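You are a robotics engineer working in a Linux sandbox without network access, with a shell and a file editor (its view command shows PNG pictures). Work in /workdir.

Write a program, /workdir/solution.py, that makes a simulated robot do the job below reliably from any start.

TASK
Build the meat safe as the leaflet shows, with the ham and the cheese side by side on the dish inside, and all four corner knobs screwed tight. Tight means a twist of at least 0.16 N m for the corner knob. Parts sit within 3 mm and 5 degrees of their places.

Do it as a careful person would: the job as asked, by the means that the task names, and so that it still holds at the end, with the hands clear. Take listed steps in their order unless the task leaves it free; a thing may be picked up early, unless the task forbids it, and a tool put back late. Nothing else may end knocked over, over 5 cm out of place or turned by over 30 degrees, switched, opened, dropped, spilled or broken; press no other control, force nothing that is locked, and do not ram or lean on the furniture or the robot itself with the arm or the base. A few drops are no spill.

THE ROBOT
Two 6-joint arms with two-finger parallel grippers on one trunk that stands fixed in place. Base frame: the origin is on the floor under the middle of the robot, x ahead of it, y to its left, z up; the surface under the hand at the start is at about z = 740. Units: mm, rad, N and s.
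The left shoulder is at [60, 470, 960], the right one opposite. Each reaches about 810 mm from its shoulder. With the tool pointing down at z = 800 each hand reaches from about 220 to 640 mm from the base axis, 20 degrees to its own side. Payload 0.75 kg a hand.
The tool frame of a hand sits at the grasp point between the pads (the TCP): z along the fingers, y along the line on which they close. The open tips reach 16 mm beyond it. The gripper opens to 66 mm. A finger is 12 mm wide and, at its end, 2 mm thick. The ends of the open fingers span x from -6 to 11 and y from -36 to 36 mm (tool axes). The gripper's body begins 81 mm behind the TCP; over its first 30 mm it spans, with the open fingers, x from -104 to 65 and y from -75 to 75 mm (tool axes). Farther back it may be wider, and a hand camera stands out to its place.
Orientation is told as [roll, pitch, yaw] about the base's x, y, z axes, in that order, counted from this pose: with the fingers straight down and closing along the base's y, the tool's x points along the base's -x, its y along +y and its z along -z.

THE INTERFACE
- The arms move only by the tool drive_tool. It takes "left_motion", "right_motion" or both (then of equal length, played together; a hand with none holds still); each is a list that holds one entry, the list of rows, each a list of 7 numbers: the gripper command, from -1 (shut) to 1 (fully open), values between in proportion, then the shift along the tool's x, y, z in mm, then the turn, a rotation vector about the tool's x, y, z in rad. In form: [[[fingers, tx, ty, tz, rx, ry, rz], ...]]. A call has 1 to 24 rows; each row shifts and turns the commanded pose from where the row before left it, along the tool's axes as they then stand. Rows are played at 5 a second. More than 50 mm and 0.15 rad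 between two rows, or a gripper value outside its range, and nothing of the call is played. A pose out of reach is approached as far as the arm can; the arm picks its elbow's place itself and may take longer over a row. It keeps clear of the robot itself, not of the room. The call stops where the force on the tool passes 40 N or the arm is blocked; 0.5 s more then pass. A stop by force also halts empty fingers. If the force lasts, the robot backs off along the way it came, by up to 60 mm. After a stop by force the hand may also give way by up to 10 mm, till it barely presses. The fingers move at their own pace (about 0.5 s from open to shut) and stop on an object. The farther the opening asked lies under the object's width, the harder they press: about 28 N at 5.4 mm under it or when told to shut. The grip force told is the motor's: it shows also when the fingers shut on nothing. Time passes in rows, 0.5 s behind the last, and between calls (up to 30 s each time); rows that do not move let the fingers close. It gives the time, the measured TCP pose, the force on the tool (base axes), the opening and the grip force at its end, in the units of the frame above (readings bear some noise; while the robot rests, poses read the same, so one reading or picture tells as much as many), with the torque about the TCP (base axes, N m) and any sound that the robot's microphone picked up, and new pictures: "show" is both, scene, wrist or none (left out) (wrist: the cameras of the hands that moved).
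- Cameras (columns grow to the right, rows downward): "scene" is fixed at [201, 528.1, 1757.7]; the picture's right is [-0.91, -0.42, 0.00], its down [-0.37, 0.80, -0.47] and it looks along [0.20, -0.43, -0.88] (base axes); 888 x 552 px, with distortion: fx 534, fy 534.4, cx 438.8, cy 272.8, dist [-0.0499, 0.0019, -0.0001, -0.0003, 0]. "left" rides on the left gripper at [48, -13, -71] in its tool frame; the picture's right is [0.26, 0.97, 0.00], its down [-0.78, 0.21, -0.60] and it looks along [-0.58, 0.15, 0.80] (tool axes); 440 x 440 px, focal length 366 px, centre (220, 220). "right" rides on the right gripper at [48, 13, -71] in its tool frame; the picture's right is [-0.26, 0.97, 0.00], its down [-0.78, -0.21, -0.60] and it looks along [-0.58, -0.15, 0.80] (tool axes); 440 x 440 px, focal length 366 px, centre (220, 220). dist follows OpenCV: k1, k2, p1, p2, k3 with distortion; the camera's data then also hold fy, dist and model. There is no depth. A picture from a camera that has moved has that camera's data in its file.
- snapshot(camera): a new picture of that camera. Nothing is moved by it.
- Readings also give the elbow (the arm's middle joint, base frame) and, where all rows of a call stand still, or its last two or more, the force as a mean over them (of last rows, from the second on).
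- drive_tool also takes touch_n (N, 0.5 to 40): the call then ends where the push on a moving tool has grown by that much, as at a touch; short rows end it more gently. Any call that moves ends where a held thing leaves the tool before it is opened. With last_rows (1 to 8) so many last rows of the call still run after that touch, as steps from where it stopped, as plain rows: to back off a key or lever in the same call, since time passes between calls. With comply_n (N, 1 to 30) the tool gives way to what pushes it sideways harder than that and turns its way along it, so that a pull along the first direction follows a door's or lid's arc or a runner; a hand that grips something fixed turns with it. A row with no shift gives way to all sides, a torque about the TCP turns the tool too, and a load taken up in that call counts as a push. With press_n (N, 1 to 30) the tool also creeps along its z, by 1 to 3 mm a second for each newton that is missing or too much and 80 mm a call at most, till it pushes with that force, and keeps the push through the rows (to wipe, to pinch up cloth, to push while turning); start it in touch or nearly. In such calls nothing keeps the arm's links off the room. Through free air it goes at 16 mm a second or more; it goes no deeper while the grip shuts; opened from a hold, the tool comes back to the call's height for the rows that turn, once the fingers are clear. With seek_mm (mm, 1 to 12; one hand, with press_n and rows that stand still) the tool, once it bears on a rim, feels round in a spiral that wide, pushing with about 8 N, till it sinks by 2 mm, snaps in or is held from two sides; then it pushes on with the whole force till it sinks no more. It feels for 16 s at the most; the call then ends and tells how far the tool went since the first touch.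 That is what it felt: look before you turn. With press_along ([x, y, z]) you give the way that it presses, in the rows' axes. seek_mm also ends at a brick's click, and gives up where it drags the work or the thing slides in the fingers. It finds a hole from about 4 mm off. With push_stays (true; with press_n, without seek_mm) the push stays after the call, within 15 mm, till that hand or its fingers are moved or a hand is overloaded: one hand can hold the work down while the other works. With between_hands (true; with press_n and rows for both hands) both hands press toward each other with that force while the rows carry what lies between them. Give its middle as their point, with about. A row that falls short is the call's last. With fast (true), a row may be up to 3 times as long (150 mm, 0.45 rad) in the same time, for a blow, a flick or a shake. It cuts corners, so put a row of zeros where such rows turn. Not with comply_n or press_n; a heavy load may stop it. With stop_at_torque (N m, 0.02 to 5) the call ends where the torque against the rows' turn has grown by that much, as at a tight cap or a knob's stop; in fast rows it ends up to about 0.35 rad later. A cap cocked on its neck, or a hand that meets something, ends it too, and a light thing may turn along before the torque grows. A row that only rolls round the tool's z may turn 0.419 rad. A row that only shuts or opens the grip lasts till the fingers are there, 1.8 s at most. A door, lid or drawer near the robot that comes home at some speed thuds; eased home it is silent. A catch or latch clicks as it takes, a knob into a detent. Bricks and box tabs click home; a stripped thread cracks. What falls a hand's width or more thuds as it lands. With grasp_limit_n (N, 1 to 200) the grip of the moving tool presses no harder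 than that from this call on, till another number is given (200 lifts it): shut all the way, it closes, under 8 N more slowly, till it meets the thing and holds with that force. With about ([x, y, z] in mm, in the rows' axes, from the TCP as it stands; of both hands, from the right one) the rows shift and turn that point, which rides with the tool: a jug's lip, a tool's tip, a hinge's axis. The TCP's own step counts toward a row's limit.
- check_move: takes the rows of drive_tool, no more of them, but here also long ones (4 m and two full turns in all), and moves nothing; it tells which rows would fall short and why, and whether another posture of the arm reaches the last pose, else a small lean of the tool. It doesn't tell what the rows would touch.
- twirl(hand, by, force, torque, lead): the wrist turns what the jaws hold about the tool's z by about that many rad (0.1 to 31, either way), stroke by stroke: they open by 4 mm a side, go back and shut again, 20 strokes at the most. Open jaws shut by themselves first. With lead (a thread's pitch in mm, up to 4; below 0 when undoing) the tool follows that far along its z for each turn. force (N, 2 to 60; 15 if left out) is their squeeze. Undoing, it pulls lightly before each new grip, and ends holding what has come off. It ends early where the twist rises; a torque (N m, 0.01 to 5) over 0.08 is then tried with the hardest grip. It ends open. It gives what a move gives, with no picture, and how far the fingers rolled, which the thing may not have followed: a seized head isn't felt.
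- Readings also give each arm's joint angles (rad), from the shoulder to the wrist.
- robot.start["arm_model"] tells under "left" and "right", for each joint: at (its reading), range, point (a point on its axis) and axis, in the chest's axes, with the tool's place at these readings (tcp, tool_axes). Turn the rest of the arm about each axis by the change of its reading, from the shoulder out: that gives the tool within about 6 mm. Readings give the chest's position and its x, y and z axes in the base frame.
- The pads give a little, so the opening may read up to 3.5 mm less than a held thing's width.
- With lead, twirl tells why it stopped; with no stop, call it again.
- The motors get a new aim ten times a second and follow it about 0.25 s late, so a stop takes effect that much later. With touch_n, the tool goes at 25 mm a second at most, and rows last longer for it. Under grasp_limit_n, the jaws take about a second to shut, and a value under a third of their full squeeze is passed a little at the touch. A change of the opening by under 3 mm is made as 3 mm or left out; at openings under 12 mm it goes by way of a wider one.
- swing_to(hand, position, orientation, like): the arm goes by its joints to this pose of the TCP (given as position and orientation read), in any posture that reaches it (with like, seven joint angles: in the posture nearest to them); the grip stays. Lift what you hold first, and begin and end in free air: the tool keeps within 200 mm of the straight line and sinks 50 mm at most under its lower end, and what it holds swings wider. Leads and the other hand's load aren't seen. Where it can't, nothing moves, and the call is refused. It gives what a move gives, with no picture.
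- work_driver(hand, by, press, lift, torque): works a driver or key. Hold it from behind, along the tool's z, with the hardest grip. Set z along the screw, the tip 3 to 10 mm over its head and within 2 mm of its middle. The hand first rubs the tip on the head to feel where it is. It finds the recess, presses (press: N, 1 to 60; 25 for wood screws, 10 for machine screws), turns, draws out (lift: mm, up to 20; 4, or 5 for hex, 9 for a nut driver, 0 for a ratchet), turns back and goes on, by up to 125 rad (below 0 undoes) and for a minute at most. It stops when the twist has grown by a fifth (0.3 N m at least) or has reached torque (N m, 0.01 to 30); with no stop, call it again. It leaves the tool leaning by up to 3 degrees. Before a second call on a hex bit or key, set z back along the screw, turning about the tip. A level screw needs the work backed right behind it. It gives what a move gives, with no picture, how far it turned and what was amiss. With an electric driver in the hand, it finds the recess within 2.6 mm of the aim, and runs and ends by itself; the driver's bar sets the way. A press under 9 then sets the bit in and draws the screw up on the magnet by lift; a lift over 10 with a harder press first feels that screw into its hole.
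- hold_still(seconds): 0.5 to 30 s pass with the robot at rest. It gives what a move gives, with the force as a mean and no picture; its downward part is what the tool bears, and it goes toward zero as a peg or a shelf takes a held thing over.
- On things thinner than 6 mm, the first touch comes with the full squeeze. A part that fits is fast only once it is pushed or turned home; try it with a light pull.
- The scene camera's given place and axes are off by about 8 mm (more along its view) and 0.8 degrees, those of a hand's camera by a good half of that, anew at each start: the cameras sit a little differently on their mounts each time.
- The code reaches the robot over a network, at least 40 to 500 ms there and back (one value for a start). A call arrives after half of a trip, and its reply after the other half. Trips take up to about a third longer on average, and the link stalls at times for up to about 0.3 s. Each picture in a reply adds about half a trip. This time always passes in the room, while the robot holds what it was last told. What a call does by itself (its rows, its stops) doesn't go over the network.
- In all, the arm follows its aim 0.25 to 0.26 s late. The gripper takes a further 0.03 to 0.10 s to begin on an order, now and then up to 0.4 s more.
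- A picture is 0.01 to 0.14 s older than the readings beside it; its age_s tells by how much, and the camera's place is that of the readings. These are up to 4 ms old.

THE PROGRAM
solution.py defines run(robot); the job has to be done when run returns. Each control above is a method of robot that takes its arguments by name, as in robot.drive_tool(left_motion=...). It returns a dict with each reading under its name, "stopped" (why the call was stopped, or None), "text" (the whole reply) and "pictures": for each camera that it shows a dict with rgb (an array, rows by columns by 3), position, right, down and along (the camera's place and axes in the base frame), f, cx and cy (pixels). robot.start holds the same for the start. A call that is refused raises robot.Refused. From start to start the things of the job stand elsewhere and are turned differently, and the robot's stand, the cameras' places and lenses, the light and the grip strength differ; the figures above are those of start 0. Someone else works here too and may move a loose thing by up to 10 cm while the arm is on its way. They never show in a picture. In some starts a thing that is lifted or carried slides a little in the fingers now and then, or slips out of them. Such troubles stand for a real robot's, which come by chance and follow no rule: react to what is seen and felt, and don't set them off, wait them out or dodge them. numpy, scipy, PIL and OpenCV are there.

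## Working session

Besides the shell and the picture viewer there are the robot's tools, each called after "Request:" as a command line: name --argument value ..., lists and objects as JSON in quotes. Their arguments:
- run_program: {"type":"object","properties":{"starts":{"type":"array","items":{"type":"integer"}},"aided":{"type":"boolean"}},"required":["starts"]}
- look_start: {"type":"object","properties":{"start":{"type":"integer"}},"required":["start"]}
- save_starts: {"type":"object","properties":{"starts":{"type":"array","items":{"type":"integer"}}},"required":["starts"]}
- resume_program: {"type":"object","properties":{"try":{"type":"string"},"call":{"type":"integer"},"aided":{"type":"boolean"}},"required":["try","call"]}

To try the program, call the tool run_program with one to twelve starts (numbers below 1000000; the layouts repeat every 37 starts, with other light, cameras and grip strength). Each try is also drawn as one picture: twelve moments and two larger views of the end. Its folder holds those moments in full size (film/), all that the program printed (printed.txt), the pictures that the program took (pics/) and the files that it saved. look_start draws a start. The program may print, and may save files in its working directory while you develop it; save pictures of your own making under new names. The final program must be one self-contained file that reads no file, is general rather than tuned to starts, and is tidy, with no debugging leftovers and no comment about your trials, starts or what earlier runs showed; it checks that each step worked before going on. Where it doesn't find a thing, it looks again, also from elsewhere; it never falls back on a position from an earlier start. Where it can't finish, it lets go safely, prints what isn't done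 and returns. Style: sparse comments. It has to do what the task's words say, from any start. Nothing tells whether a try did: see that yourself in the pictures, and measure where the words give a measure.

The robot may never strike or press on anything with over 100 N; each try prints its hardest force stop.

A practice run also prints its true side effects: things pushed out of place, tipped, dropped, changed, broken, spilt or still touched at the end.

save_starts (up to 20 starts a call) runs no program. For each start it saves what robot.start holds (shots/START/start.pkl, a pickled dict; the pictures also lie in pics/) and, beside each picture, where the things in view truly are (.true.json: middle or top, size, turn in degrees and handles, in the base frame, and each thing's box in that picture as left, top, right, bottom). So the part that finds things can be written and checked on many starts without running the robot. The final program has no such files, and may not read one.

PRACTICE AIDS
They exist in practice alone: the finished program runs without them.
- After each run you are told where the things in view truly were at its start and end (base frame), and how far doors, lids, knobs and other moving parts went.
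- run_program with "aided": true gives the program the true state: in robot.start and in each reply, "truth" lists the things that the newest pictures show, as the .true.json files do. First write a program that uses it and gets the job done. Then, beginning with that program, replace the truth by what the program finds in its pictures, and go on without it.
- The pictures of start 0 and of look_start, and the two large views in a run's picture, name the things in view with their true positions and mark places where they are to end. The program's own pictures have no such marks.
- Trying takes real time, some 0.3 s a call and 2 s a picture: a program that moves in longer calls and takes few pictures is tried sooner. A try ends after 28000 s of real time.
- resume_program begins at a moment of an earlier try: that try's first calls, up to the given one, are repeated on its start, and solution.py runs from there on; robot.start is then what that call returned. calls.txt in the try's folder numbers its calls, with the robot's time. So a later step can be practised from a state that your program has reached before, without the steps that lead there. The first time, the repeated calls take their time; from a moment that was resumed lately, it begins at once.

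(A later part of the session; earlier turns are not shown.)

```bash
cd /workdir; sed -n 28,48p src/30_vision.py; cat src/40_parts.py src/50_calib.py
```

```text
    def on_table(self, x, y, yaw=0.0, fall=0.0):
        """The part's pose on the table, standing or fallen over toward yaw."""
        B = moved(pose(R=rot_y(fall)), self.solid)
        return pose((x, y, TABLE - (B[:, 2, 3] - (np.abs(B[:, 2, :3]) * B[:, :, 4]).sum(1)).min()), rot_z(yaw) @ rot_y(fall))

    def hold(self, width, opening, spots, force=200, rise=30, tilts=TILTS, leans=(0,), skews=(0,), squares=1.0, core=slice(None), short=0):
        """Adds grasps at the spots (place, heading, cost). A tool that leans or is askew squares the part by the given share."""
        self.width, self.opening, self.force, self.rise = width, opening, force, rise
        for (place, yaw, cost), tilt, lean, skew in itertools.product(spots, tilts, leans, skews):
            G = hand(place, yaw, tilt) @ pose((0, 0, -short))
            pivot = pose((*apply(G, (0, 0, 8))[:2], place[2] - 12))
            entry = pivot @ flat(0, 0, 0, skew) @ twist(np.r_[0, 0, 0, lean * np.cross(UP, G[:3, 1])]) @ inv(pivot) @ G
            if lean:
                entry = raised(entry, max(0, 3 - gap(moved(entry, fingers(opening)), boxes(((-300, -300, -99), (300, 300, 0))))))
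            if gap(moved(entry, GRIPPER), self.solid) > 4 and gap(moved(entry, fingers(opening)), self.solid[core]) > 0.5:
                cost += 2 * tilt ** 2 + 0.3 * (tilt < 0) + 5 * abs(lean) + 4 * abs(skew)
                self.grasps.append(Grasp(cost, blend(entry, G, squares), entry, np.hypot(lean, skew) * (1 - squares) / 2))
        self.grasps.sort(key=lambda g: g.cost)

    def line(self, a, b, first, second, crease, step=4.0, trim=1.0):


# ---------------------------------------------------------------- the parts

WOOD = (0.0, 1.5, -1.5)
GREEN = (-1.6, 1.6, 0.0)
RED = (1.5, -1.5, 0.0)
YELLOW = (0.5, 0.7, -1.2)
STEEL = (-0.6, 0.0, 1.0)
WHITE = (0.1, 0.3, 0.6)
BASE_TOP = 28.6
RECESS = 3.0
POST_HEIGHT = 124.0
TENON = 14.0
STUD = 24.0
BOARD = 12.0
THREAD = 5.9
PITCH = 1.0
TIGHT = 0.16
KNOB_GRIP = 15.5
RACK_TOP = 22.0
CORNERS = np.array([(97.0, 72.0), (-97.0, 72.0), (-97.0, -72.0), (97.0, -72.0)])
SIDEWAYS = np.pi / 2
QUARTERS = np.arange(4) * np.pi / 2
LEANS = (0, 0.15, -0.15, 0.28, -0.28, 0.38, -0.38)
ALL_ROUND = np.arange(16) * np.pi / 8
POST_ROW = (-90, -30, 30, 90)
PANEL_ROW = (-72, -24, 24, 72)
LEAFLET = pose((0, 0, 5), rot_y(-np.pi / 3))
STUD_BODY = turned((2.9, POST_HEIGHT), (2.9, POST_HEIGHT + STUD - 1), (2.0, POST_HEIGHT + STUD))


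def slab(half_x, half_y, low, high, x=0.0, y=0.0):
    return (x - half_x, y - half_y, low), (x + half_x, y + half_y, high)


def walls(half_x, half_y, width, low, high):
    return [slab(half_x, width / 2, low, high, y=side * (half_y - width / 2)) for side in (-1, 1)] + \
           [slab(width / 2, half_y, low, high, x=side * (half_x - width / 2)) for side in (-1, 1)]


def along_walls(half_x, half_y, z, corner):
    """Places to take a tray or frame by a side; the middle of a long side is best."""
    offsets = lambda half: np.linspace(corner - half, half - corner, 5)
    return [((d, side * half_y, z), yaw, (d / 35) ** 2) for yaw in QUARTERS[::2] for side in (-1, 1) for d in offsets(half_x)] + \
           [((side * half_x, d, z), yaw, 1 + (d / 35) ** 2) for yaw in QUARTERS[1::2] for side in (-1, 1) for d in offsets(half_y)]


def all_round(z):
    """Places to take a round thing: across its middle, or with the fingertips if it lies far off."""
    return [(rot_z(yaw) @ (-short, 0, z + short / 2), yaw, short / 4) for yaw in np.arange(32) * np.pi / 16 for short in (0, 7)]


def level(outline, z):
    return np.c_[outline, np.full(len(outline), z)]


def base_shape():
    """Origin: middle of the top face, x along its length."""
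    body = [slab(115, 90, -BASE_TOP, -RECESS), *walls(115, 90, 38, -BASE_TOP, 0)]
    mouth = slab(79, 54, -RECESS, 6)  # Edges in here would be taken for those of the recess.
    s = Shape(WOOD, boxes(*body), boxes(*body, mouth), top=BRIGHT)
    s.rim(rectangle(115, 90), 0, step=6, trim=8)
    for x, y in CORNERS:
        s.rim(rectangle(8.25, 8.25, x, y)[::-1], 0, step=3, trim=1.5)
    return s


def frame_shape():
    """Origin: middle of the top face."""
    s = Shape(WOOD, boxes(*walls(115, 90, 37.3, -BOARD, 0)), top=BRIGHT)
    s.rim(rectangle(115, 90), 0, step=6, trim=8)
    s.rim(rectangle(77.7, 52.7)[::-1], 0, step=6, trim=3)
    for x, y in CORNERS:
        s.rim(circle(3.8, 8, x, y)[::-1], 0, trim=0)
    s.tips = level(CORNERS, -BOARD)
    s.hold(37.3, 56, along_walls(96.3, 71.3, 7, 40))
    return s


def post_shape():
    """Origin: middle of the shoulder above the tenon; the grooves face +x and +y."""
    tenon = slab(7.5, 7.5, -TENON, 0)
    core = [((*low, 0), (*high, POST_HEIGHT)) for low, high in
            (((-13, -13), (6, 6)), ((-13, -13), (13, -4)), ((-13, -13), (-4, 13)), ((4, 4), (13, 13)))]
    s = Shape(WOOD, boxes(tenon, slab(13, 13, 0, POST_HEIGHT), slab(3, 3, POST_HEIGHT, POST_HEIGHT + STUD)),
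              boxes(tenon, *core, slab(2.2, 2.2, POST_HEIGHT + 1, POST_HEIGHT + STUD - 1)), top=BRIGHT)
    section = np.array([(13, -13), (13, -4), (6, -4), (6, 4), (13, 4), (13, 13),
                        (4, 13), (4, 6), (-4, 6), (-4, 13), (-13, 13), (-13, -13)], float)
    s.rim(section, POST_HEIGHT, crease=0, step=2.5)
    s.rim(section, 0, facing=-1, crease=-1, step=2.5)
    s.uprights(section, 1, POST_HEIGHT - 1)
    s.rim(rectangle(7.5, 7.5), -TENON, facing=-1, crease=-1, step=2.5, trim=2)
    s.uprights(rectangle(7.5, 7.5), 2 - TENON, 0, step=2.5)
    s.hull(STUD_BODY, STEEL, 20)
    s.tips = level(rectangle(8.5, 8.5), -TENON)
    s.hold(26, 44, [((0, 0, z), yaw, (106 - z) / 100) for z in (106, 90) for yaw in QUARTERS], rise=TENON + 25)
    s.hold(26, 44, [((0, 0, 80), yaw, 2) for yaw in QUARTERS], rise=TENON + 25, tilts=(0.8, 0.95, SIDEWAYS), short=8)
    s.falls = (SIDEWAYS,)
    return s


def panel_shape(half, border=15.0):
    """Origin: middle of the lower edge, x along it."""
    bars = [slab(half, 3, z, z + border) for z in (0, POST_HEIGHT - border)] + \
           [slab(border / 2, 3, 0, POST_HEIGHT, x=side * (half - border / 2)) for side in (-1, 1)]
    s = Shape(GREEN, boxes(slab(half, 3, 0, POST_HEIGHT)), boxes(*bars), pure=True)
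    s.rim(rectangle(half, 3), POST_HEIGHT, crease=0, step=5)
    s.rim(rectangle(half, 3), 0, facing=-1, crease=-1, step=5)
    s.uprights(rectangle(half, 3), 1, POST_HEIGHT - 1, crease=-1)
    s.tips = level(rectangle(half, 4), 0)
    s.hold(6, 26, [((x, 0, POST_HEIGHT - 6), yaw, (x / 45) ** 2) for x in np.arange(-4, 5) * 13.0 if abs(x) < half - 24
                   for yaw in QUARTERS[::2]], rise=40)
    return s


def lid_shape():
    """Origin: middle of the underside of its flange."""
    s = Shape(GREEN, boxes(slab(83, 58, 0, 8), slab(77, 52, -6, 0), slab(11, 11, 8, 32)), pure=True)
    s.rim(rectangle(83, 58), 8, crease=-1, step=5, trim=5)
    s.rim(rectangle(83, 58), 0, facing=-1, crease=-1, step=5, trim=5)
    for x in (-39.8, 39.8):
        s.rim(rectangle(27.8, 43, x)[::-1], 8, crease=-1, step=6, trim=3)
    s.tips = level(rectangle(77, 52), -6)
    s.hold(22, 46, all_round(28.5), core=slice(0, 2))
    return s


def dish_shape():
    """Origin: middle of the foot."""
    s = Shape(WHITE, boxes(slab(72, 47, 0, 3), *walls(75, 50, 3, 0, 18)), boxes(slab(71, 46, 0, 17)))
    s.rim(rectangle(75, 49.7), 17, crease=-1, trim=13)
    s.rim(rectangle(74, 49), 0.5, facing=-1, crease=-1, trim=13)
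    s.tips = level(rectangle(70, 45), 0)
    s.hold(3, 18, along_walls(73.5, 48.5, 23, 26), leans=LEANS)
    return s


def round_shape(tint, pure, *profile):
    """Origin: middle of the foot."""
    radius, height = np.max(profile, axis=0)
    s = Shape(tint, boxes(slab(radius, radius, 0, height)), boxes(slab(0.6 * radius, 0.6 * radius, 1, height - 1)), pure)
    s.hull(turned(*profile), tint)
    s.tips = level(circle(0.7 * radius, 4), 0)
    s.round = True
    return s


def cheese_shape():
    s = round_shape(YELLOW, True, (24.8, 0), (26.5, 3), (26.5, 31), (23.4, 36))
    s.hold(53, 66, all_round(27), force=5, core=slice(0))
    s.hold(53, 66, [((0, 0, 20), yaw, 2) for yaw in QUARTERS], force=5, tilts=(SIDEWAYS,), core=slice(0))
    s.wobble, s.rough, s.falls = 0.25, 0.5, (SIDEWAYS,)
    return s


def knob_shape():
    s = round_shape(WHITE, False, (12, 0), (12.2, 17), (8, 21))
    s.rim(circle(3.6, 12)[::-1], 0, facing=-1, trim=0)
    for z, short, tilts in ((KNOB_GRIP, 7, TILTS[:8]), (12, 9, (0.95, SIDEWAYS)), (7, 8, (2.2, 2.35))):
        s.hold(24.5, 42, [((0, 0, z), yaw, short - 7) for yaw in ALL_ROUND], tilts=tilts, core=slice(0), short=short)
    s.wobble, s.falls = 0.05, (SIDEWAYS, np.pi)
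    return s


def ham_shape():
    """Origin: middle of the foot, y along its length, the fat toward +x."""
    s = Shape(RED, boxes(slab(25, 37, 0, 35)), boxes(slab(15, 26, 2, 33)), pure=True)
    body = np.array([(a * (x - inset), b * (y - inset), z) for inset, z in ((2.5, 0), (0, 5), (0, 33), (2.5, 38))
                     for a in (-1, 1) for b in (-1, 1) for x, y in ((24.5, 32), (20.5, 36))])
    s.hull(body, np.where(body[:, :1] > 0, np.where(np.abs(body[:, 1:2]) < 33, BRIGHT, 0), RED))
    s.line((15.5, -31, 38), (15.5, 31, 38), UP, (0.2, 0, -1), -1, step=8)
    s.tips = level(rectangle(22, 34), 0)
    s.hold(50, 66, [((0, y, z), yaw, abs(y) / 8 + (z - 29) / 4) for y, z in ((0, 29), (-10, 29), (10, 29), (-20, 33), (20, 33))
                    for yaw in QUARTERS[1::2]], force=5, leans=LEANS, skews=(0, 0.2, -0.2), squares=0.45)
    s.wobble, s.rough = 0.4, 0.6
    return s


def rack_shape(half_x, half_y, height):
    """Origin: middle of the foot."""
    s = Shape(WOOD, boxes(slab(half_x, half_y, 0, height)), top=BRIGHT)
    s.rim(rectangle(half_x, half_y), height, trim=6)
    return s


def leaflet_shape():
    """The foot of the leaflet on its stand. Origin: on the table under the middle of its lower edge, x away from the robot."""
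    s = Shape(WHITE, boxes(slab(3, 210, 0, 8, 3)))
    up, front = LEAFLET[:3, 0], LEAFLET[:3, 2]
    s.line(*apply(LEAFLET, [(0, -210, 0), (0, 210, 0)]), front, -up, -1, step=8)
    for side in (-1, 1):
        s.line(*apply(LEAFLET, [(0, 210 * side, 0), (70, 210 * side, 0)]), front, (0, side, 0), -1)
    return s


def post_row_shape():
    """The post rack with the studs of its four posts, which stand out better than wood on wood."""
    s = rack_shape(115, 25, RACK_TOP)
    for x in POST_ROW:
        s.hull(STUD_BODY + (x, 0, RACK_TOP), STEEL, 16)
        s.opaque = np.concatenate([s.opaque, boxes(slab(13, 13, RACK_TOP, RACK_TOP + POST_HEIGHT - 1, x))])
    return s


# ---------------------------------------------------------------- self-calibration

ERROR_SIZE = np.array([0.015, 0.01, 0.01, 0.06, 0.015, 0.08, 4, 4, 4, 0.006, 0.006, 0.006, 5, 5, 1.5, 0.006, 0.006])


def sighting(view, base):
    """The base's pose as the camera sees it, and the weights that this measurement deserves."""
    seen = Thing("base", base.shape, base.T.copy())
    free = Freedom([seen], (20, 20, 20, 0.1, 0.1, 0.1))
    share = fit([view], [free], [], WIDE, camera=(0,) * 6)[0]
    if share < 0.72 or seen.found < 70:
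        return None
    floor = np.diag(np.array([0.15, 0.15, 0.15, 7e-4, 7e-4, 5e-4]) ** 2)
    return view.arm, view.q, inv(view.T) @ seen.T, np.linalg.cholesky(inv(free.covariance + floor)).T


def solve_calibration(arms, base, sightings):
    """Finds the errors of both arms and the base's place that best explain all sightings."""
    def residuals(v):
        for k, arm in enumerate(arms):
            arm.calibrate(v[17 * k:17 * k + 17] * ERROR_SIZE)
        base.T = flat(v[-3], v[-2], TABLE + BASE_TOP, v[-1] / 100)
        out = [weights @ untwist(inv(base.T) @ arm.tool(q) @ arm.mount @ seen) for arm, q, seen, weights in sightings]
        out = np.array(out)
        size = norm(out, axis=1, keepdims=True)
        return np.r_[(out / (1 + (size / 5) ** 2) ** 0.25).ravel(), v[:-3]]

    start = np.r_[np.concatenate([arm.errors / ERROR_SIZE for arm in arms]), base.T[:2, 3], 100 * yaw_of(base.T)]
    result = least_squares(residuals, start, max_nfev=25)
    return norm(residuals(result.x)[:6 * len(sightings)].reshape(-1, 6), axis=1)


def aimed(arm, target, distance, yaw, tilt, roll=0.0, row=-0.2):
    """A tool pose whose camera sees target from distance, row above or below the picture's middle."""
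    T = hand((0, 0, 0), yaw, tilt, roll)
    C = T @ arm.mount
    return pose(target - C[:3, 3] - C[:3, :3] @ (0, row, 1) * distance / np.hypot(1, row), T[:3, :3])


def calibration_poses(arm, base, count, obstacles):
    """Views of the base from postures as unlike each other as the arm can take."""
    rng = np.random.default_rng(1)
    options = []
    for _ in range(2000):
        T = aimed(arm, base.T[:3, 3], rng.uniform(290, 400), rng.uniform(-2.6, 2.6), rng.uniform(-0.7, 0.55),
                  rng.uniform(-0.4, 0.4))
        q = arm.joints(T, 0.2)
        if q is not None and (T @ arm.mount)[2, 2] < -0.62 and gap(arm.body(q), obstacles) > 45:
            options.append(q)
    if len(options) < count:
        raise Failed(f"the {arm.side} arm cannot look at the base")
    options = np.array(options)
    spread = options * (1.5, 0.7, 0.7, 1.2, 1.5, 0.7)
    chosen = [int(norm(spread - spread.mean(0), axis=1).argmin())]
    while len(chosen) < count:
        chosen.append(int(norm(spread[:, None] - spread[chosen], axis=2).min(1).argmax()))
    return sorted(options[chosen], key=lambda q: q[5])
```

```bash
cd /workdir; cat src/60_rig.py src/70_survey.py
```

```text
# ---------------------------------------------------------------- moving about and looking

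FURNITURE = boxes(((-400, -1500, 500), (1500, 1500, TABLE)), ((-400, -250, 500), (110, 250, 1800)))
ROOM = 22.0


class Rig:
    """Both arms among the things on the table."""

    def __init__(self, robot):
        self.robot = robot
        self.left, self.right = self.arms = [Arm(self, side) for side in ("left", "right")]
        self.world = []
        self.keep_out = boxes()
        self.rng = np.random.default_rng(0)

    def call(self, control, **arguments):
        try:
            reply = getattr(self.robot, control)(**arguments)
        except self.robot.Refused as refusal:
            raise Again(f"{control} was refused: {refusal}") from None
        for arm in self.arms:
            if arm.side + "_position" in reply:
                arm.read(reply)
                if arm.held:
                    arm.held.T = arm.tool() @ arm.held.grip
        return reply

    def other(self, arm):
        return self.right if arm is self.left else self.left

    def nearest_arm(self, point):
        return min(self.arms, key=lambda arm: norm(arm.shoulder - point))

    def look(self, arm):
        for _ in range(3):
            before = arm.tool()
            picture = self.call("snapshot", camera=arm.side)["pictures"][arm.side]
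            if norm(untwist(inv(before) @ arm.tool()) * (1, 1, 1, 200, 200, 200)) < 0.5:
                break
        return View(picture, arm)

    def scenery(self, *skip):
        return np.concatenate([FURNITURE, self.keep_out, solid(t for t in self.world if t not in skip)])

    def obstacles(self, arm, *skip):
        return np.concatenate([self.scenery(arm.held, *skip), self.other(arm).body(), self.other(arm).reserved])

    def route(self, arm, goal, least=ROOM):
        """Joint angles, row by row, of a free way to the joint angles goal; None if none is found."""
        obstacles = self.obstacles(arm)
        load = moved(arm.held.grip, arm.held.shape.solid) if arm.held else None
        ends = [(arm.tool(q)[:3, 3], gap(arm.body(q, load=load), obstacles)) for q in (arm.q, goal)]

        def leg(a, b, wanted):
            length = np.abs(b - a) @ (450, 500, 450, 170, 220, 90) + 1e-6
            way, t, room = [], 0.0, gap(arm.body(a, load=load), obstacles)
            while t < 1:
                t = min(1.0, t + min(np.clip(room, 14, 36 if arm.held else 55) / length, 0.13 / (np.abs(b - a).max() + 1e-6)))
                way.append(a + (b - a) * t)
                room = gap(arm.body(way[-1], load=load), obstacles)
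                here = arm.tool(way[-1])[:3, 3]
                if room < min([wanted] + [start - 1 + 0.15 * max(0, norm(here - place) - 25) for place, start in ends]):
                    return None
            return way

        def above(q, height):
            found = arm.joints(raised(arm.tool(q), height))
            return q - (0, height / 500, 0, 0, 0, 0) if found is None else found

        def detours():
            yield []
            for height in (50, 100, 170):
                yield from ([above(arm.q, height)], [above(goal, height)], [above(arm.q, height), above(goal, height)])
            for _ in range(100):
                vias = [above(arm.q + (goal - arm.q) * t, self.rng.uniform(0, 200)) for t in np.sort(self.rng.random(2))]
                yield [np.clip(q + self.rng.normal(size=6) * (0.2, 0.2, 0.15, 0.2, 0.2, 0.3), LOW, HIGH) for q in vias]

        for wanted in (ROOM, least):
            for vias in detours():
                way = [arm.q]
                for stop in vias + [goal]:
                    part = leg(way[-1], stop, wanted)
                    if part is None:
                        break
                    way += part
                else:
                    return way[1:]
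            if wanted == least:
                return None

    def travel(self, arm, goal, rest=1):
        way = self.route(arm, goal, ROOM / 2)
        if way is None:
            raise Again(f"the {arm.side} arm finds no free way")
        arm.sync()
        arm.follow(way, rest)

    def park(self, arm):
        side = np.sign(arm.shoulder[1])
        goal = arm.joints(hand((290, 430 * side, 1090), -0.2 * side))
        if np.abs(goal - arm.q).max() > 0.1:
            self.travel(arm, goal, rest=0)

    def viewpoints(self, arms, points, distance, slope, taken):
        """Arms and joint angles from which the points show, seen at about this slope and unlike the views taken."""
        target, options = points.mean(0), []
        seen = np.array([(v.T[:3, 3] - target) / norm(v.T[:3, 3] - target) for v in taken]).reshape(-1, 3)
        for arm, far, yaw, tilt, roll in itertools.product(arms, (1, 1.3, 1.7, 2.2, 2.8), np.arange(16) * np.pi / 8,
                                                           (-0.6, -0.3, 0, 0.25, 0.5, 0.75), (-0.45, 0, 0.45)):
            T = aimed(arm, target, distance * far, yaw, tilt, roll)
            q = arm.joints(T, 0.1)
            if q is not None:
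                eye = apply(T, arm.mount[:3, 3])
                sight = (eye - target) / norm(eye - target)
                alike = np.clip(np.abs(seen @ sight).max(initial=0) - 0.6, 0, 1) / 0.4
                cost = 2 * (far - 1) + 2 * abs(np.arcsin(sight[2]) - slope) + 3 * alike ** 2 + 0.2 * np.abs(q - arm.q).sum()
                options.append((cost, arm, q, eye))
        options.sort(key=lambda o: o[0])
        covers = {arm: np.concatenate([opaque(self.world), self.other(arm).body()]) for arm in arms}
        obstacles = {arm: self.obstacles(arm) for arm in arms}
        ranked = []
        for cost, arm, q, eye in options:
            if len(ranked) >= 4 and cost > ranked[3][0]:
                break
            if gap(arm.body(q, OPEN), obstacles[arm]) > ROOM + 3:
                ranked.append((cost + 6 * hidden(points, eye, covers[arm]).mean(), arm, q))
                ranked.sort(key=lambda o: o[0])
        return [(arm, q) for _, arm, q in ranked[:4]]

    def observe(self, arms, points, distance, slope=1.0, count=1, taken=()):
        """Takes count pictures of the points from different sides."""
        views = []
        for _ in range(count):
            for arm, q in self.viewpoints(arms, np.atleast_2d(points), distance, slope, list(taken) + views):
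                way = self.route(arm, q)
                if way:
                    arm.sync()
                    arm.opening = OPEN
                    arm.follow(way, rest=1)
                    views.append(self.look(arm))
                    break
        return views


# ---------------------------------------------------------------- finding the parts

def surface(things):
    """A few points just above the things, to aim at."""
    B = solid(things)
    return B[:, :, 3] + np.outer(np.abs(B[:, 2, :3]) * B[:, :, 4] @ np.ones(3) + 2, UP)


def match(views, things, centre, half, yaws, step, world, riders=()):
    """Puts the things, as one body, where the views show them best; gives the share of their edges found there."""
    body = list(things) + list(riders)
    start = [shifted(t.T, np.r_[centre[:2] - np.mean([t.T[:2, 3] for t in things], axis=0), 0]) for t in body]
    middle = pose(np.mean([T[:3, 3] for T in start[:len(things)]], axis=0))
    others = [t for t in world if t not in body]
    best = 0.0, [t.T for t in body]
    for t, T in zip(body, start):
        t.T = T
    room, taken = solid(body), solid(t for t in others if t is not body[0].on)
    for motion in [m for m in scan(views, things, middle, half, yaws, step, 40) if gap(moved(m, room), taken) > -8][:6]:
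        for t, T in zip(body, start):
            t.T = motion @ T
        share = np.mean(fit(views, [resting(body, 10, 0.2, motion @ middle)], others, WIDE, LOOSE, riders)[:len(things)])
        if share > best[0] and gap(solid(body), taken) > -10:
            best = share, [t.T for t in body]
    for t, T in zip(body, best[1]):
        t.T = T
    return best[0]


def match_fallen(views, things, centre, half, yaws, step, world, riders=()):
    """The same for one thing on the table that may have fallen over."""
    thing, tried = things[0], []
    for fall in (0, *thing.shape.falls):
        thing.T = thing.shape.on_table(*centre[:2], yaw_of(thing.T) * (not fall), fall)
        turns = np.arange(0, 2 * np.pi, 0.7 * step / thing.shape.solid[:, :, 4].max()) if fall == SIDEWAYS else yaws
        tried.append((match(views, things, centre, half, turns, step, world, riders) - 0.04 * (fall > 0), thing.T))
    note('   fallen', np.round([t[0] for t in tried], 2))
    share, thing.T = max(tried, key=lambda t: t[0])
    return share


class Bench(Rig):
    """Knows where the parts are."""

    def __init__(self, robot):
        super().__init__(robot)
        post, knob = post_shape(), knob_shape()
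        self.base = Thing("base", base_shape(), flat(400, 0, TABLE + BASE_TOP, np.pi / 2))
        self.dish, self.ham, self.cheese = (Thing(name, shape(), flat(0, 0, TABLE)) for name, shape in
                                            (("dish", dish_shape), ("ham", ham_shape), ("cheese", cheese_shape)))
        self.post_rack = Thing("post rack", post_row_shape(), flat(0, 0, TABLE))
        self.posts = [Thing("post", post, flat(x, 0, TABLE + RACK_TOP), self.post_rack) for x in POST_ROW]
        self.panel_rack = Thing("panel rack", rack_shape(55, 94, 25), flat(0, 0, TABLE))
        self.panels = [Thing("panel", shape, flat(0, y, TABLE + 8), self.panel_rack)
                       for y, shape in zip(PANEL_ROW, [panel_shape(65), panel_shape(90)] * 2)]
        self.frame = Thing("top frame", frame_shape(), flat(0, 0, TABLE + BOARD))
        self.knobs = [Thing("knob", knob, flat(0, 0, TABLE)) for _ in range(4)]
        self.lid = Thing("lid", lid_shape(), flat(0, 0, TABLE + 6))

    def free_arms(self):
        return [arm for arm in self.arms if not arm.held]

    def group(self, support):
        return [support] + [t for t in self.world if t.on is support]

    def find_base(self):
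        self.keep_out = boxes(((150, -900, TABLE), (900, 900, 915)), ((700, -900, TABLE), (900, 900, 1100)))
        for spot in ((400, 0), (400, 150), (400, -150), (500, 0), (300, 0)):
            arm = self.left if spot[1] >= 0 else self.right
            for view in self.observe([arm], (*spot, TABLE + BASE_TOP), 430, 1.3):
                best = 0.75, None
                middle = pose((*spot, TABLE + BASE_TOP))
                for motion in scan([view], [Thing("base", self.base.shape, middle)], middle, 200, rad(np.arange(0, 180, 4)), 8, 6):
                    trial = Thing("base", self.base.shape, motion @ middle)
                    share = fit([view], [resting([trial], 10, 0.1)], [], WIDE, (15, 15, 15, 0.05, 0.05, 0.05))[0]
                    if share > best[0] and trial.found > 100:
                        best = share, trial.T
                if best[1] is not None:
                    self.base.T = flat(*best[1][:3, 3], np.pi / 2 + wrap(yaw_of(best[1]) - np.pi / 2, np.pi))
                    return
            self.park(arm)
        raise Failed("the base is not to be seen")

    def calibrate(self):
        """The readings are some degrees off: learns by how much from pictures of the base."""
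        x, y = self.base.T[:2, 3]
        self.keep_out = boxes(((150, y + 110, TABLE), (900, 900, 915)), ((150, -900, TABLE), (900, 900, 800)),
                              ((x + 300, -900, TABLE), (900, 900, 1050)))
        sightings = []
        for arm in self.arms:
            self.park(self.other(arm))
            for q in calibration_poses(arm, self.base, 10, self.obstacles(arm)):
                self.travel(arm, q, rest=2)
                view = self.look(arm)
                trial = Thing("base", self.base.shape, self.base.T)
                known = sum(s[0] is arm for s in sightings)
                for motion in scan([view], [trial], trial.T, 90 if known < 3 else 30, rad(np.arange(-12, 13, 3)), 5):
                    seen = sighting(view, Thing("base", trial.shape, motion @ trial.T))
                    if seen:
                        sightings.append(seen)
                        solve_calibration(self.arms, self.base, sightings)
                        break
            if sum(s[0] is arm for s in sightings) < 6:
                raise Failed(f"the {arm.side} camera does not make out the base")
        misses = solve_calibration(self.arms, self.base, sightings)
        solve_calibration(self.arms, self.base, [s for s, miss in zip(sightings, misses) if miss < max(5, 2.5 * np.median(misses))])
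        self.world.append(self.base)
        self.misses = misses

    def find(self, things, spot, half, yaws, step, distance, views=None, riders=(), matcher=match):
        """Searches round spot till the things are made out in two pictures, one of which shows all of them."""
        views, start = [] if views is None else views, [t.T for t in [*things, *riders]]
        height, checks = surface(things)[:, 2].mean(), 0
        offsets = [(0, 0), (0, 0), (0, -1), (0, 1), (-1, 0), (1, 0), (0, 0)]
        while offsets:
            for thing, T in zip([*things, *riders], start):
                thing.T = T
            share = len(views) > 1 and matcher(views[-5:], things, np.array(spot), half, yaws, step, self.world, riders)
            note('   find', things[0].name, len(views), round(share, 2), show(things[0].T))
            if share > 0.6:
                points = np.vstack([apply(t.T, t.shape.seen_from(apply(inv(t.T), views[-1].T[:3, 3]))[:, :3]) for t in things])
                if checks == 2 or any(view.shows(view.project(points)[0]).mean() > 0.97 for view in views[-5:]):
                    self.world += [t for t in things if t not in self.world]
                    return views
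                aim, checks = (points.min(0) + points.max(0)) / 2, checks + 1
            else:
                aim = np.r_[np.add(spot, np.multiply(offsets.pop(0), half) * 0.7), height]
            arm = min(self.free_arms(), key=lambda a: norm(a.shoulder - aim))
            if norm(self.other(arm).tool()[:2, 3] - aim[:2]) < 330 and not self.other(arm).held:
                self.park(self.other(arm))
            views += self.observe([arm], aim, distance * (1 + 0.2 * checks), 1.1, taken=views[-1:])
        for thing, T in zip([*things, *riders], start):
            thing.T = T
        raise Failed(f"the {things[0].name} is not to be seen")

    def survey(self):
        for arm in self.arms:
            arm.swing(arm.joints(hand((290, 430 * np.sign(arm.shoulder[1]), 1090))))
        for left in (2, 1, 0):
            try:
                self.find_base()
                self.calibrate()
                break
            except Failed:
                if not left:
                    raise
        near = lambda x, y: self.base.T[:2, 3] + (x, y)
        turns = lambda whole, step: rad(np.arange(0, whole, step))
        views = self.find([self.frame], near(0, -290), 120, turns(180, 4), 8, 400)[-1:]
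        self.find([self.lid], near(280, -410), 190, turns(180, 6), 8, 380)
        views += self.observe([self.right], (*near(100, -420), TABLE), 420, 1.3)
        views += self.observe([self.right], (*near(0, -480), TABLE), 380, 1.1, taken=views[-1:])
        for knob in self.knobs:
            views = self.find([knob], near(50, -440), (250, 200), [0], 4, 380, views)
        views = self.find([self.cheese], near(210, -200), 200, [0], 6, 380)
        self.find([self.ham], near(200, -150), 200, turns(360, 20), 7, 350, views)
        views = views[-2:] + self.find([self.dish], near(200, 50), 150, turns(180, 6), 8, 350)
        leaflet = Thing("leaflet", leaflet_shape(), flat(0, 0, TABLE))
        self.find([leaflet], near(300, 0), (90, 150), rad(np.arange(-12, 13, 2)), 6, 450, views)
        self.world.remove(leaflet)
        views = self.find([self.post_rack], near(80, 190), (150, 110), turns(180, 4), 5, 300)
        self.post_rack.shape = rack_shape(115, 25, RACK_TOP)
        for post, x in zip(self.posts, POST_ROW):
            post.T = self.post_rack.T @ flat(x, 0, RACK_TOP)
        self.world += self.posts
        self.find(self.panels + [self.panel_rack], near(40, 340), 170, turns(360, 6), 8, 330)
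        views += self.observe([self.left], surface(self.posts), 230, 1.0, 2, views)
        for post in self.posts:
            self.orient(post, views)
        self.keep_out = moved(leaflet.T @ LEAFLET, boxes(((0, -212, -150), (310, 212, 0))))

    def orient(self, post, views):
        """Finds which way the post's grooves face."""
        start, tried = post.T, []
        for turn in QUARTERS:
            post.T = start @ flat(0, 0, 0, turn)
            tried.append((fit(views, [resting([post], 2, 0.03)], self.world, FINE, LOOSE)[0], post.T))
        post.T = max(tried, key=lambda t: t[0])[1]
        note('orient', np.round([t[0] for t in tried], 2))
```

```bash
cd /workdir; cat src/75_plan.py src/85_job.py src/90_run.py
```

```text
# ---------------------------------------------------------------- choosing grasps

DETOUR_COST = 3.0
HOVER = 18.0
Plan = collections.namedtuple("Plan", "cost thing arm grasp seat second meeting", defaults=[None] * 6)


class Seat:
    """A place on a support, with a fit that begins depth above it. It follows the posts that guide the part, if any."""

    def __init__(self, support, place, depth=0.0, guides=()):
        self.support, self.place, self.depth, self.guides = support, place, depth, guides
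        self.shallow = 0 < depth < 5
        self.height_limit = min(depth * 0.43, 2.4) if depth else 4.5

    def goal(self):
        T = self.support.T if self.support else np.eye(4)
        if self.guides:
            tops = apply(inv(T), [apply(post.T, (0, 0, POST_HEIGHT)) for post in self.guides])[:, :2]
            homes = CORNERS[norm(tops[:, None] - CORNERS, axis=2).argmin(1)]
            turn = np.angle(np.vdot((homes - homes.mean(0)) @ (1, 1j), (tops - tops.mean(0)) @ (1, 1j)))
            T = T @ flat(*tops.mean(0), 0, turn) @ flat(*-homes.mean(0), 0)
        return T @ self.place


def behind(tool, distance=60.0):
    """The tool drawn back in the plane of its fingers, but never much less steeply than 60 degrees."""
    tilt = np.arctan2(tool[2, 0], -tool[2, 2])
    return tool @ pose(rot_y(np.clip(tilt, -0.55, 0.55) - tilt) @ (0, 0, -distance))


def strain(arm, shape, tool, rise, opening, obstacles):
    """How awkward it is to come to this grasp from behind and to raise it; infinite where it can't be done."""
    cost, postures = 0.0, []
    for T in (raised(tool, rise), tool, behind(tool)):
        postures.append(arm.joints(T, 0.06))
        if postures[-1] is None or np.abs(postures[-1] - postures[0]).max() > 1.1:
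            return np.inf
    for q, width in zip(postures, (shape.width, opening, opening)):
        body = arm.body(q, width)
        room = gap(body[:6], obstacles, 25)
        tips = gap(body[6:], obstacles, 8) if room >= 5 else -np.inf
        if tips < -2:
            return np.inf
        limits = np.minimum(q - LOW, HIGH - q)[2:]
        cost = max(cost, (25 - room) / 15 + (8 - tips) / 10 + 10 * (tips < 0.3) + 2 * np.clip(0.45 - limits, 0, 1).sum())
    return cost


def taking(arm, shape, T, obstacles, limit=15.0):
    """The cost of the easiest grasp on a part at T."""
    for grasp in (g for g in shape.grasps if g.cost < limit):
        limit = min(limit, grasp.cost + strain(arm, shape, T @ grasp.entry, shape.rise, shape.opening, obstacles))
    return limit


def hands_apart(shape, first, second):
    if norm(first[:3, 3] - second[:3, 3]) < 30 or first[:3, 2] @ second[:3, 2] > 0.8:
        return False
    body = np.concatenate([GRIPPER, fingers(shape.opening)])
    return all(gap(moved(a, body), moved(b, body), 6) > 5
               for a, b in ((first, second), (behind(first), second), (first, behind(second))))


def meeting_place(shape, giver, first, taker, second, obstacles):
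    """Where in mid-air a part can change hands, and at what cost."""
    best = np.inf, None
    for x, y, z, yaw in itertools.product((340, 400, 280), (0, 70, -70), (880, 950), ALL_ROUND):
        T, cost = flat(x, y, z, yaw), abs(y) / 200 + abs(x - 340) / 200 + (z - 880) / 200
        q = giver.joints(T @ first, 0.2) if cost < best[0] else None
        p = taker.joints(T @ second, 0.2) if q is not None else None
        if p is not None and gap(moved(T, shape.solid), obstacles) > ROOM:
            if gap(giver.body(q)[:1], taker.body(p)) > 30 and gap(giver.body(q), taker.body(p)[:1]) > 30:
                cost += sum(strain(arm, shape, T @ G, 0, shape.opening, obstacles) for arm, G in ((giver, first), (taker, second)))
                best = min(best, (cost, T), key=lambda b: b[0])
    return best


def best_plan(rig, thing, seats, limit=np.inf, handover=False):
    """The easiest way to bring the thing to one of the seats, by one hand or from hand to hand."""
    shape, obstacles = thing.shape, rig.scenery(thing)
    best, picks, goals = Plan(limit), [], {seat: seat.goal() for seat in seats}
    options = [(arm, Grasp(0.0, inv(thing.grip))) for arm in rig.arms if arm.held is thing] or \
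              [(arm, grasp) for grasp in shape.grasps for arm in rig.free_arms()]

    def placing(arm, grasp, seat):
        return strain(arm, shape, goals[seat] @ grasp.pose, seat.depth + HOVER, shape.width + 8, obstacles)

    for arm, grasp in options:
        cost = grasp.cost
        if cost < best.cost and arm.held is not thing:
            cost += strain(arm, shape, thing.T @ grasp.entry, shape.rise, shape.opening, obstacles)
        if cost < best.cost:
            picks.append((cost, arm, grasp))
            plans = [Plan(cost + placing(arm, grasp, seat), thing, arm, grasp, seat) for seat in seats]
            best = min([best] + plans, key=lambda p: p.cost)
    if not handover or not picks:
        return best
    spare = best.cost - DETOUR_COST - min(p[0] for p in picks)
    places = [(grasp.cost + placing(arm, grasp, seat), arm, grasp, seat) for grasp in shape.grasps if grasp.cost < spare
              for arm in rig.free_arms() if any(p[1] is not arm for p in picks) for seat in seats]
    pairs = [Plan(a + b + DETOUR_COST, thing, giver, first, seat, second) for a, giver, first in picks
             for b, taker, second, seat in places if taker is not giver and a + b + DETOUR_COST < best.cost]
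    pairs = (p for p in sorted(pairs, key=lambda p: p.cost) if p.cost < best.cost and hands_apart(shape, p.grasp.pose, p.second.pose))
    for pair in itertools.islice(pairs, 25):
        cost, T = meeting_place(shape, pair.arm, pair.grasp.pose, rig.other(pair.arm), pair.second.pose, obstacles)
        best = min(best, pair._replace(cost=pair.cost + cost / 2, meeting=T), key=lambda p: p.cost)
    return best


def choose(rig, things, seats, stopovers=(), handover=False):
    """The best plan for any of the things; it may end at a stopover from where the rest is easy."""
    best = Plan(np.inf)
    for thing in things:
        best = min(best, best_plan(rig, thing, seats, best.cost, handover), key=lambda p: p.cost)
    for stop, thing in itertools.product(stopovers, things):
        if best.cost > DETOUR_COST:
            first = best_plan(rig, thing, [stop], best.cost - DETOUR_COST)
            if first.arm:
                ghost = Thing(thing.name, thing.shape, stop.goal())
                rig.world[rig.world.index(thing)] = ghost
                holders = [(arm, arm.held) for arm in rig.arms]
                first.arm.held = None
                rest = best_plan(rig, ghost, seats, best.cost - DETOUR_COST - first.cost)
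                rig.world[rig.world.index(ghost)] = thing
                for arm, held in holders:
                    arm.held = held
                if rest.arm:
                    best = first._replace(cost=first.cost + rest.cost + DETOUR_COST)
    return best


def sweeps(rig, arm, board, thing):
    """Ways to sweep the thing toward the arm with the far end of a long edge of the board: the board's poses, and the thing's last."""
    others = np.concatenate([rig.keep_out, solid(t for t in rig.world if t not in (thing, board))])
    turns = ALL_ROUND if thing.shape.round else QUARTERS
    for turn, side, bend, pitch in itertools.product(turns, (1, -1), (0, 0.02, 0.04, 0.06, 0.09, 0.12), (0.05, 0.2, 0.33)):
        facing, step = flat(0, 0, 0, turn), flat(0, -10 * side, 0, -bend * side)
        if -0.3 < side * wrap(arm.heading(thing.T[:3, 3]) - yaw_of(thing.T) - turn) < 0.8:
            half = thing.shape.solid[0, int(turn % np.pi < 1), 4]
            hold = pose((17, side * half, 12), rot_y(pitch)) @ flat(-115, side * 90, BOARD)
            path = [thing.T @ facing @ inv(step)]
            while len(path) < 17 and len(path) * bend < 1.1 and gap(moved(path[-1] @ hold, board.shape.solid), others, 7) > 6 \
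                    and (len(path) < 4 or gap(moved(path[-1] @ inv(facing), thing.shape.solid), rig.scenery(thing)[2:], 9) > 8):
                path.append(path[-1] @ step)
            for count, spin in itertools.product(range(len(path) - 1, 4, -3), QUARTERS[::2]):
                yield [T @ hold @ flat(0, 0, 0, spin) for T in path[:count]], path[count - 1] @ inv(facing)


def sweep_plan(rig, arm, board, thing):
    """The sweep after which the thing is easiest to take: the grasp on the board, its poses and the thing's last; or None."""
    shape, obstacles, best = board.shape, rig.scenery(board, thing), (np.inf, None)
    distance = lambda T: norm((T[:3, 3] - arm.shoulder)[:2])
    picks = [(0.0, Grasp(0.0, inv(board.grip)))] if arm.held else \
        [(2 * g.cost + strain(arm, shape, board.T @ g.pose, shape.rise, shape.opening, rig.scenery(board)), g) for g in shape.grasps]
    for way, end in sorted(sweeps(rig, arm, board, thing), key=lambda sweep: distance(sweep[1])):
        rest = 3 * taking(arm, thing.shape, end, obstacles) + distance(end) / 20
        for cost, grasp in picks:
            cost += rest
            for T in (way[0], way[len(way) // 2], way[-1]):
                cost += strain(arm, shape, T @ grasp.pose, 50, shape.width, obstacles) if cost < best[0] else 0
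            if cost < best[0] and distance(end) < distance(thing.T) - 10 and arm.line(arm.joints(way[0] @ grasp.pose), way[-1] @ grasp.pose, 10):
                best = cost, (grasp, way, end)
    return best[1]


def drag_plan(rig, arm, start):
    """Where to draw the poorly held thing from start, over the table, for a much better grasp; or None."""
    shape, obstacles, grip = arm.held.shape, rig.scenery(arm.held), inv(arm.tool()) @ start
    room = lambda q: gap(arm.body(q, load=moved(grip, shape.solid)), obstacles[1:], 8)
    best = taking(arm, shape, start, obstacles) - 1.5, None
    for far, aside, turn in itertools.product((85, 60, 40, 25), (0, 0.4, -0.4, 0.8, -0.8), (0, 0.3, -0.3, 0.55, -0.55)):
        end = shifted(start, -far * rot_z(arm.heading(start[:3, 3]) + aside)[:, 0]) @ flat(0, 0, 0, turn)
        way = arm.line(arm.q, end @ inv(grip), 15)
        if way and min(map(room, way)) > room(arm.q) - 1:
            best = min(best, (taking(arm, shape, end, obstacles, best[0]) + abs(turn), end), key=lambda b: b[0])
    return best[1]


def regrasp_plan(rig, arm):
    """A way to pass the held thing to the other hand, however that one comes to hold it."""
    thing, first = arm.held, inv(arm.held.grip)
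    for second in (g for g in thing.shape.grasps if hands_apart(thing.shape, first, g.pose)):
        cost, T = meeting_place(thing.shape, arm, first, rig.other(arm), second.pose, rig.scenery(thing))
        if T is not None:
            return Plan(cost, thing, arm, Grasp(0.0, first), None, second, T)
    return Plan(np.inf)


# ---------------------------------------------------------------- the job

CORNER_NAMES = ("near left", "near right", "far right", "far left")
SIDE_NAMES = ("left", "near", "right", "far")
Arc = collections.namedtuple("Arc", "gain arm tilt first ahead last")


def on_knob(foot, heading, tilt):
    """The tool's pose with its pads on a knob."""
    return hand(foot + (KNOB_GRIP + tilt) * UP, heading, tilt) @ pose((0, 0, -7))


class Job(Hands):
    """The leaflet's steps. Places are given in the base's axes: x to the robot's left, y toward the robot."""

    def __init__(self, robot):
        super().__init__(robot)
        self.corners, self.sides, self.capped = {}, {}, {}

    def set_dish(self):
        self.install([self.dish], [Seat(self.base, flat(0, 0, -RECESS, a), RECESS) for a in QUARTERS[::2]])

    def set_ham(self):
        spots = lambda x, *turns: [Seat(self.base, flat(x, 0, 0, a + turn)) for a in QUARTERS[::2] for turn in turns]
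        self.install([self.ham], spots(35, 0), lambda: spots(-35, 0) + spots(-15, 0, 0.5, -0.5, 1, -1, np.pi / 2), fetch=self.fetch_ham)

    def fetch_ham(self, ham):
        """Gets a cheese that lies near out of the way, into the top frame's opening; else sweeps the ham in."""
        if norm((self.cheese.T - ham.T)[:2, 3]) < 250 and norm((self.cheese.T - self.frame.T)[:2, 3]) > 30:
            self.install([self.cheese], [Seat(None, self.frame.T @ flat(0, 0, -BOARD, a)) for a in ALL_ROUND], fetch=self.sweep_in)
        else:
            self.sweep_in(ham)

    def set_cheese(self):
        self.install([self.cheese], [Seat(self.base, flat(-35.5, 0, 0, a)) for a in ALL_ROUND], fetch=self.sweep_in)

    def set_post(self, corner):
        def stopovers():
            holes = [(self.base, flat(x, y, 0)) for x, y in CORNERS] + [(self.post_rack, flat(x, 0, RACK_TOP)) for x in POST_ROW]
            return [Seat(support, T @ flat(0, 0, 0, a), TENON) for support, T in holes for a in QUARTERS
                    if min(norm((support.T @ T - post.T)[:2, 3]) for post in self.posts) > 20]

        loose = [post for post in self.posts if post not in self.corners.values()]
        seat = Seat(self.base, flat(*CORNERS[corner], 0, np.pi + QUARTERS[corner]), TENON)
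        self.corners[corner] = self.install(loose, [seat], stopovers)

    def set_panel(self, side):
        middle, guides = (CORNERS[side] + CORNERS[side - 1]) / 2, [self.corners[side], self.corners[(side - 1) % 4]]
        loose = [panel for panel in self.panels[side % 2::2] if panel not in self.sides.values()]
        seats = [Seat(self.base, flat(*middle, 0, QUARTERS[side] + a), POST_HEIGHT, guides) for a in QUARTERS[1::2]]
        self.sides[side] = self.install(loose, seats, handover=True)

    def set_frame(self):
        self.install([self.frame], [Seat(self.base, flat(0, 0, POST_HEIGHT + BOARD, a), STUD, self.posts) for a in QUARTERS[::2]])

    def arc(self, knob):
        """The arm, tilt and span of headings with which the knob is turned in the fewest strokes."""
        foot, obstacles, options = knob.T[:3, 3], self.scenery(knob), []
        for arm, tilt in itertools.product(self.arms, np.arange(7) * 0.15):
            def workable(heading):
                low, high = (arm.joints(raised(on_knob(foot, heading, tilt), z), 0.1) for z in (-THREAD, 3))
                return low is not None and high is not None and gap(arm.body(low)[:6], obstacles, 5) >= 5

            ahead = arm.heading(foot)
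            ends = [list(itertools.takewhile(workable, ahead + side * np.arange(0, 2.85, 0.1))) for side in (1, -1)]
            if all(ends) and arm.joints(behind(on_knob(foot, ahead, tilt), 30), 0.03) is not None:
                gain = (ends[0][-1] - ends[1][-1]) * (1 - 0.6 * tilt) - norm(foot - arm.shoulder) / 1000
                options.append(Arc(gain, arm, tilt, ends[0][-1], ahead, ends[1][-1]))
        if not options:
            raise Failed("a corner knob is out of reach")
        return max(options, key=lambda arc: arc.gain)

    def orbit(self, arc, foot, heading, free=True):
        """Swings the tool round the upright axis through foot."""
        arm = arc.arm
        start = arc.ahead + wrap(yaw_of(arm.tool() @ flat(0, 0, 0, np.pi / 2)) - np.pi / 2 - arc.ahead)
        if arc.tilt:
            headings = np.linspace(start, heading, int(abs(heading - start) / 0.135) + 2)[1:]
            arm.follow([self.reach(arm, on_knob(foot, h, arc.tilt)) for h in headings], free=free)
        else:
            arm.roll(start - heading)

    def stroke(self, arc, knob, twists, turn):
        """Grips the knob and turns it by what turn() says, as far as the arc goes; notes the twists felt."""
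        arm, heading = arc.arm, arc.first
        grasp = lambda: on_knob(knob.T[:3, 3], heading, arc.tilt)
        self.orbit(arc, knob.T[:3, 3], heading)
        fit([self.look(arm)], [resting([knob], 1.5, 0, height=0.05)], self.world, FINE)
        for _ in range(3):
            if norm((arm.tool() - grasp())[:3, 3]) > 1.7:
                self.creep(arm, grasp())
        arm.jaws(0, rest=4)
        if abs(arm.width - knob.shape.width + 1) > 3:
            raise Again("a corner knob was not between the fingers")
        miss = (arm.tool() - grasp())[:3, 3]
        foot = knob.T[:3, 3] + (miss[2] - PITCH) * UP
        if not arc.tilt:
            arm.follow([self.reach(arm, raised(arm.tool(), -PITCH))], free=False)
        n = len(twists)
        while turn() and heading - turn() > arc.last - 0.01 and norm((arm.tool() - grasp())[:2, 3] - miss[:2]) < 3.5:
            heading -= turn()
            self.orbit(arc, foot, heading, free=False)
            twists.append(arm.twist)
        note('   stroke', np.round(twists[n:], 2), 'miss', miss, 'drift', (arm.tool() - grasp())[:3, 3] - miss, 'grip', LAST['reply'][arm.side + '_gripper_force'])
        knob.T = raised(knob.T, -min(PITCH * (arc.first - heading) / 2 / np.pi, self.knob_gap(knob)))
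        arm.jaws(knob.shape.opening)

    def screw_down(self, arc, knob):
        """Spins the knob nearly down, then feels it home; gives the twist that it bears."""
        def gently():
            firm = np.array(twists) > 0.15
            return 0 if firm.sum() > 5 or np.sum(np.array(twists) > 0.28) > 1 else 0.1 if firm[-2:].any() else 0.3

        spin, twists = 2 * np.pi * (self.knob_gap(knob) / PITCH - 0.6), []
        count = int(np.ceil(spin / (arc.first - arc.last)))
        for k in range(count):
            self.stroke(arc, knob, twists, lambda: spin / count * (len(twists) <= k))
            if max(twists, default=0) > 0.2:
                break
        for _ in range(10):
            if gently():
                self.stroke(arc, knob, twists, gently)
        return np.mean(sorted(twists)[-2:]) - np.median([0.06] + [twist for twist in twists if twist < 0.13])

    def knob_gap(self, knob):
        return apply(inv(self.frame.T), knob.T[:3, 3])[2]

    def tighten(self, knob, seat):
        knob.T = raised(knob.T, THREAD - self.knob_gap(knob))
        for _ in range(5):
            arc = self.arc(knob)
            arm, twist, start = arc.arm, 0.0, on_knob(knob.T[:3, 3], arc.ahead, arc.tilt)
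            note('SWEEP', arm.side, round(arc.tilt, 2), round(arc.first - arc.last, 1), 'call', CALLS[0])
            try:
                self.park(self.other(arm))
                arm.opening = knob.shape.opening
                self.go(arm, behind(start, 30))
                fit([self.look(arm)], [resting([knob], 2, 0, height=0.05)], self.world, WIDE)
                arm.move(behind(on_knob(knob.T[:3, 3], arc.ahead, arc.tilt), 3), step=6)
                twist = self.screw_down(arc, knob)
                self.orbit(arc, knob.T[:3, 3], arc.ahead)
                arm.move(behind(arm.tool(), 30), step=6)
            except Again as trouble:
                note('TROUBLE', trouble)
                arm.jaws(knob.shape.opening, rest=4)
                self.withdraw(arm)
            views = [self.look(arm)] + self.observe([self.other(arm)], surface([knob]), 230, 0.5)
            if self.study(views, knob, (1, 1, 2, 0.003, 0.003, 0), knob.T, [(0, 0, z, 0, 0, 0) for z in (0, 3, -3, 6)], seat) < 0.4:
                return False
            note('   twist', round(twist, 3), 'gap', round(self.knob_gap(knob), 2))
            if twist > TIGHT + 0.02 and self.knob_gap(knob) < 1.8:
                return True
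        raise Failed("a corner knob does not get tight")

    def set_knob(self, corner):
        def stopovers():
            ledge = [flat(x, y, POST_HEIGHT + BOARD) for x, y in ((-96, 0), (-35, 71), (35, 71), (-35, -71))]
            return [Seat(self.base, T @ flat(0, 0, 0, a)) for T in ledge for a in QUARTERS]

        loose = [knob for knob in self.knobs if knob not in self.capped.values()]
        place = flat(*CORNERS[corner], POST_HEIGHT + BOARD + THREAD)
        seats = [Seat(self.base, place @ flat(0, 0, 0, a), STUD - BOARD - THREAD, [self.corners[corner]]) for a in ALL_ROUND]
        for _ in range(2):
            knob = self.install(loose, seats, stopovers)
            if self.tighten(knob, seats[0]):
                self.capped[corner] = knob
                return
            knob.on, loose = None, [knob]
            self.locate(knob)
        raise Failed("a corner knob is not on its stud")

    def set_lid(self):
        self.install([self.lid], [Seat(self.base, flat(0, 0, POST_HEIGHT + BOARD, a), 6.0, self.posts) for a in QUARTERS[::2]])


def run(robot):
    job = Job(robot)
    steps = [("finding the parts", job.survey), ("the dish", job.set_dish), ("the ham", job.set_ham), ("the cheese", job.set_cheese),
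             *((f"the {CORNER_NAMES[k]} post", partial(job.set_post, k)) for k in (2, 3, 1, 0)),
             *((f"the {SIDE_NAMES[k]} panel", partial(job.set_panel, k)) for k in (3, 2, 0, 1)),
             ("the top frame", job.set_frame),
             *((f"the {CORNER_NAMES[k]} knob", partial(job.set_knob, k)) for k in (3, 2, 0, 1)),
             ("the lid", job.set_lid)]
    try:
        while steps:
            steps[0][1]()
            steps.pop(0)
        print("The meat safe is built.")
    except Failed as failure:
        print(f"Stopped because {failure}. Not done: {', '.join(name for name, _ in steps)}.")
    finally:
        job.clear()
```

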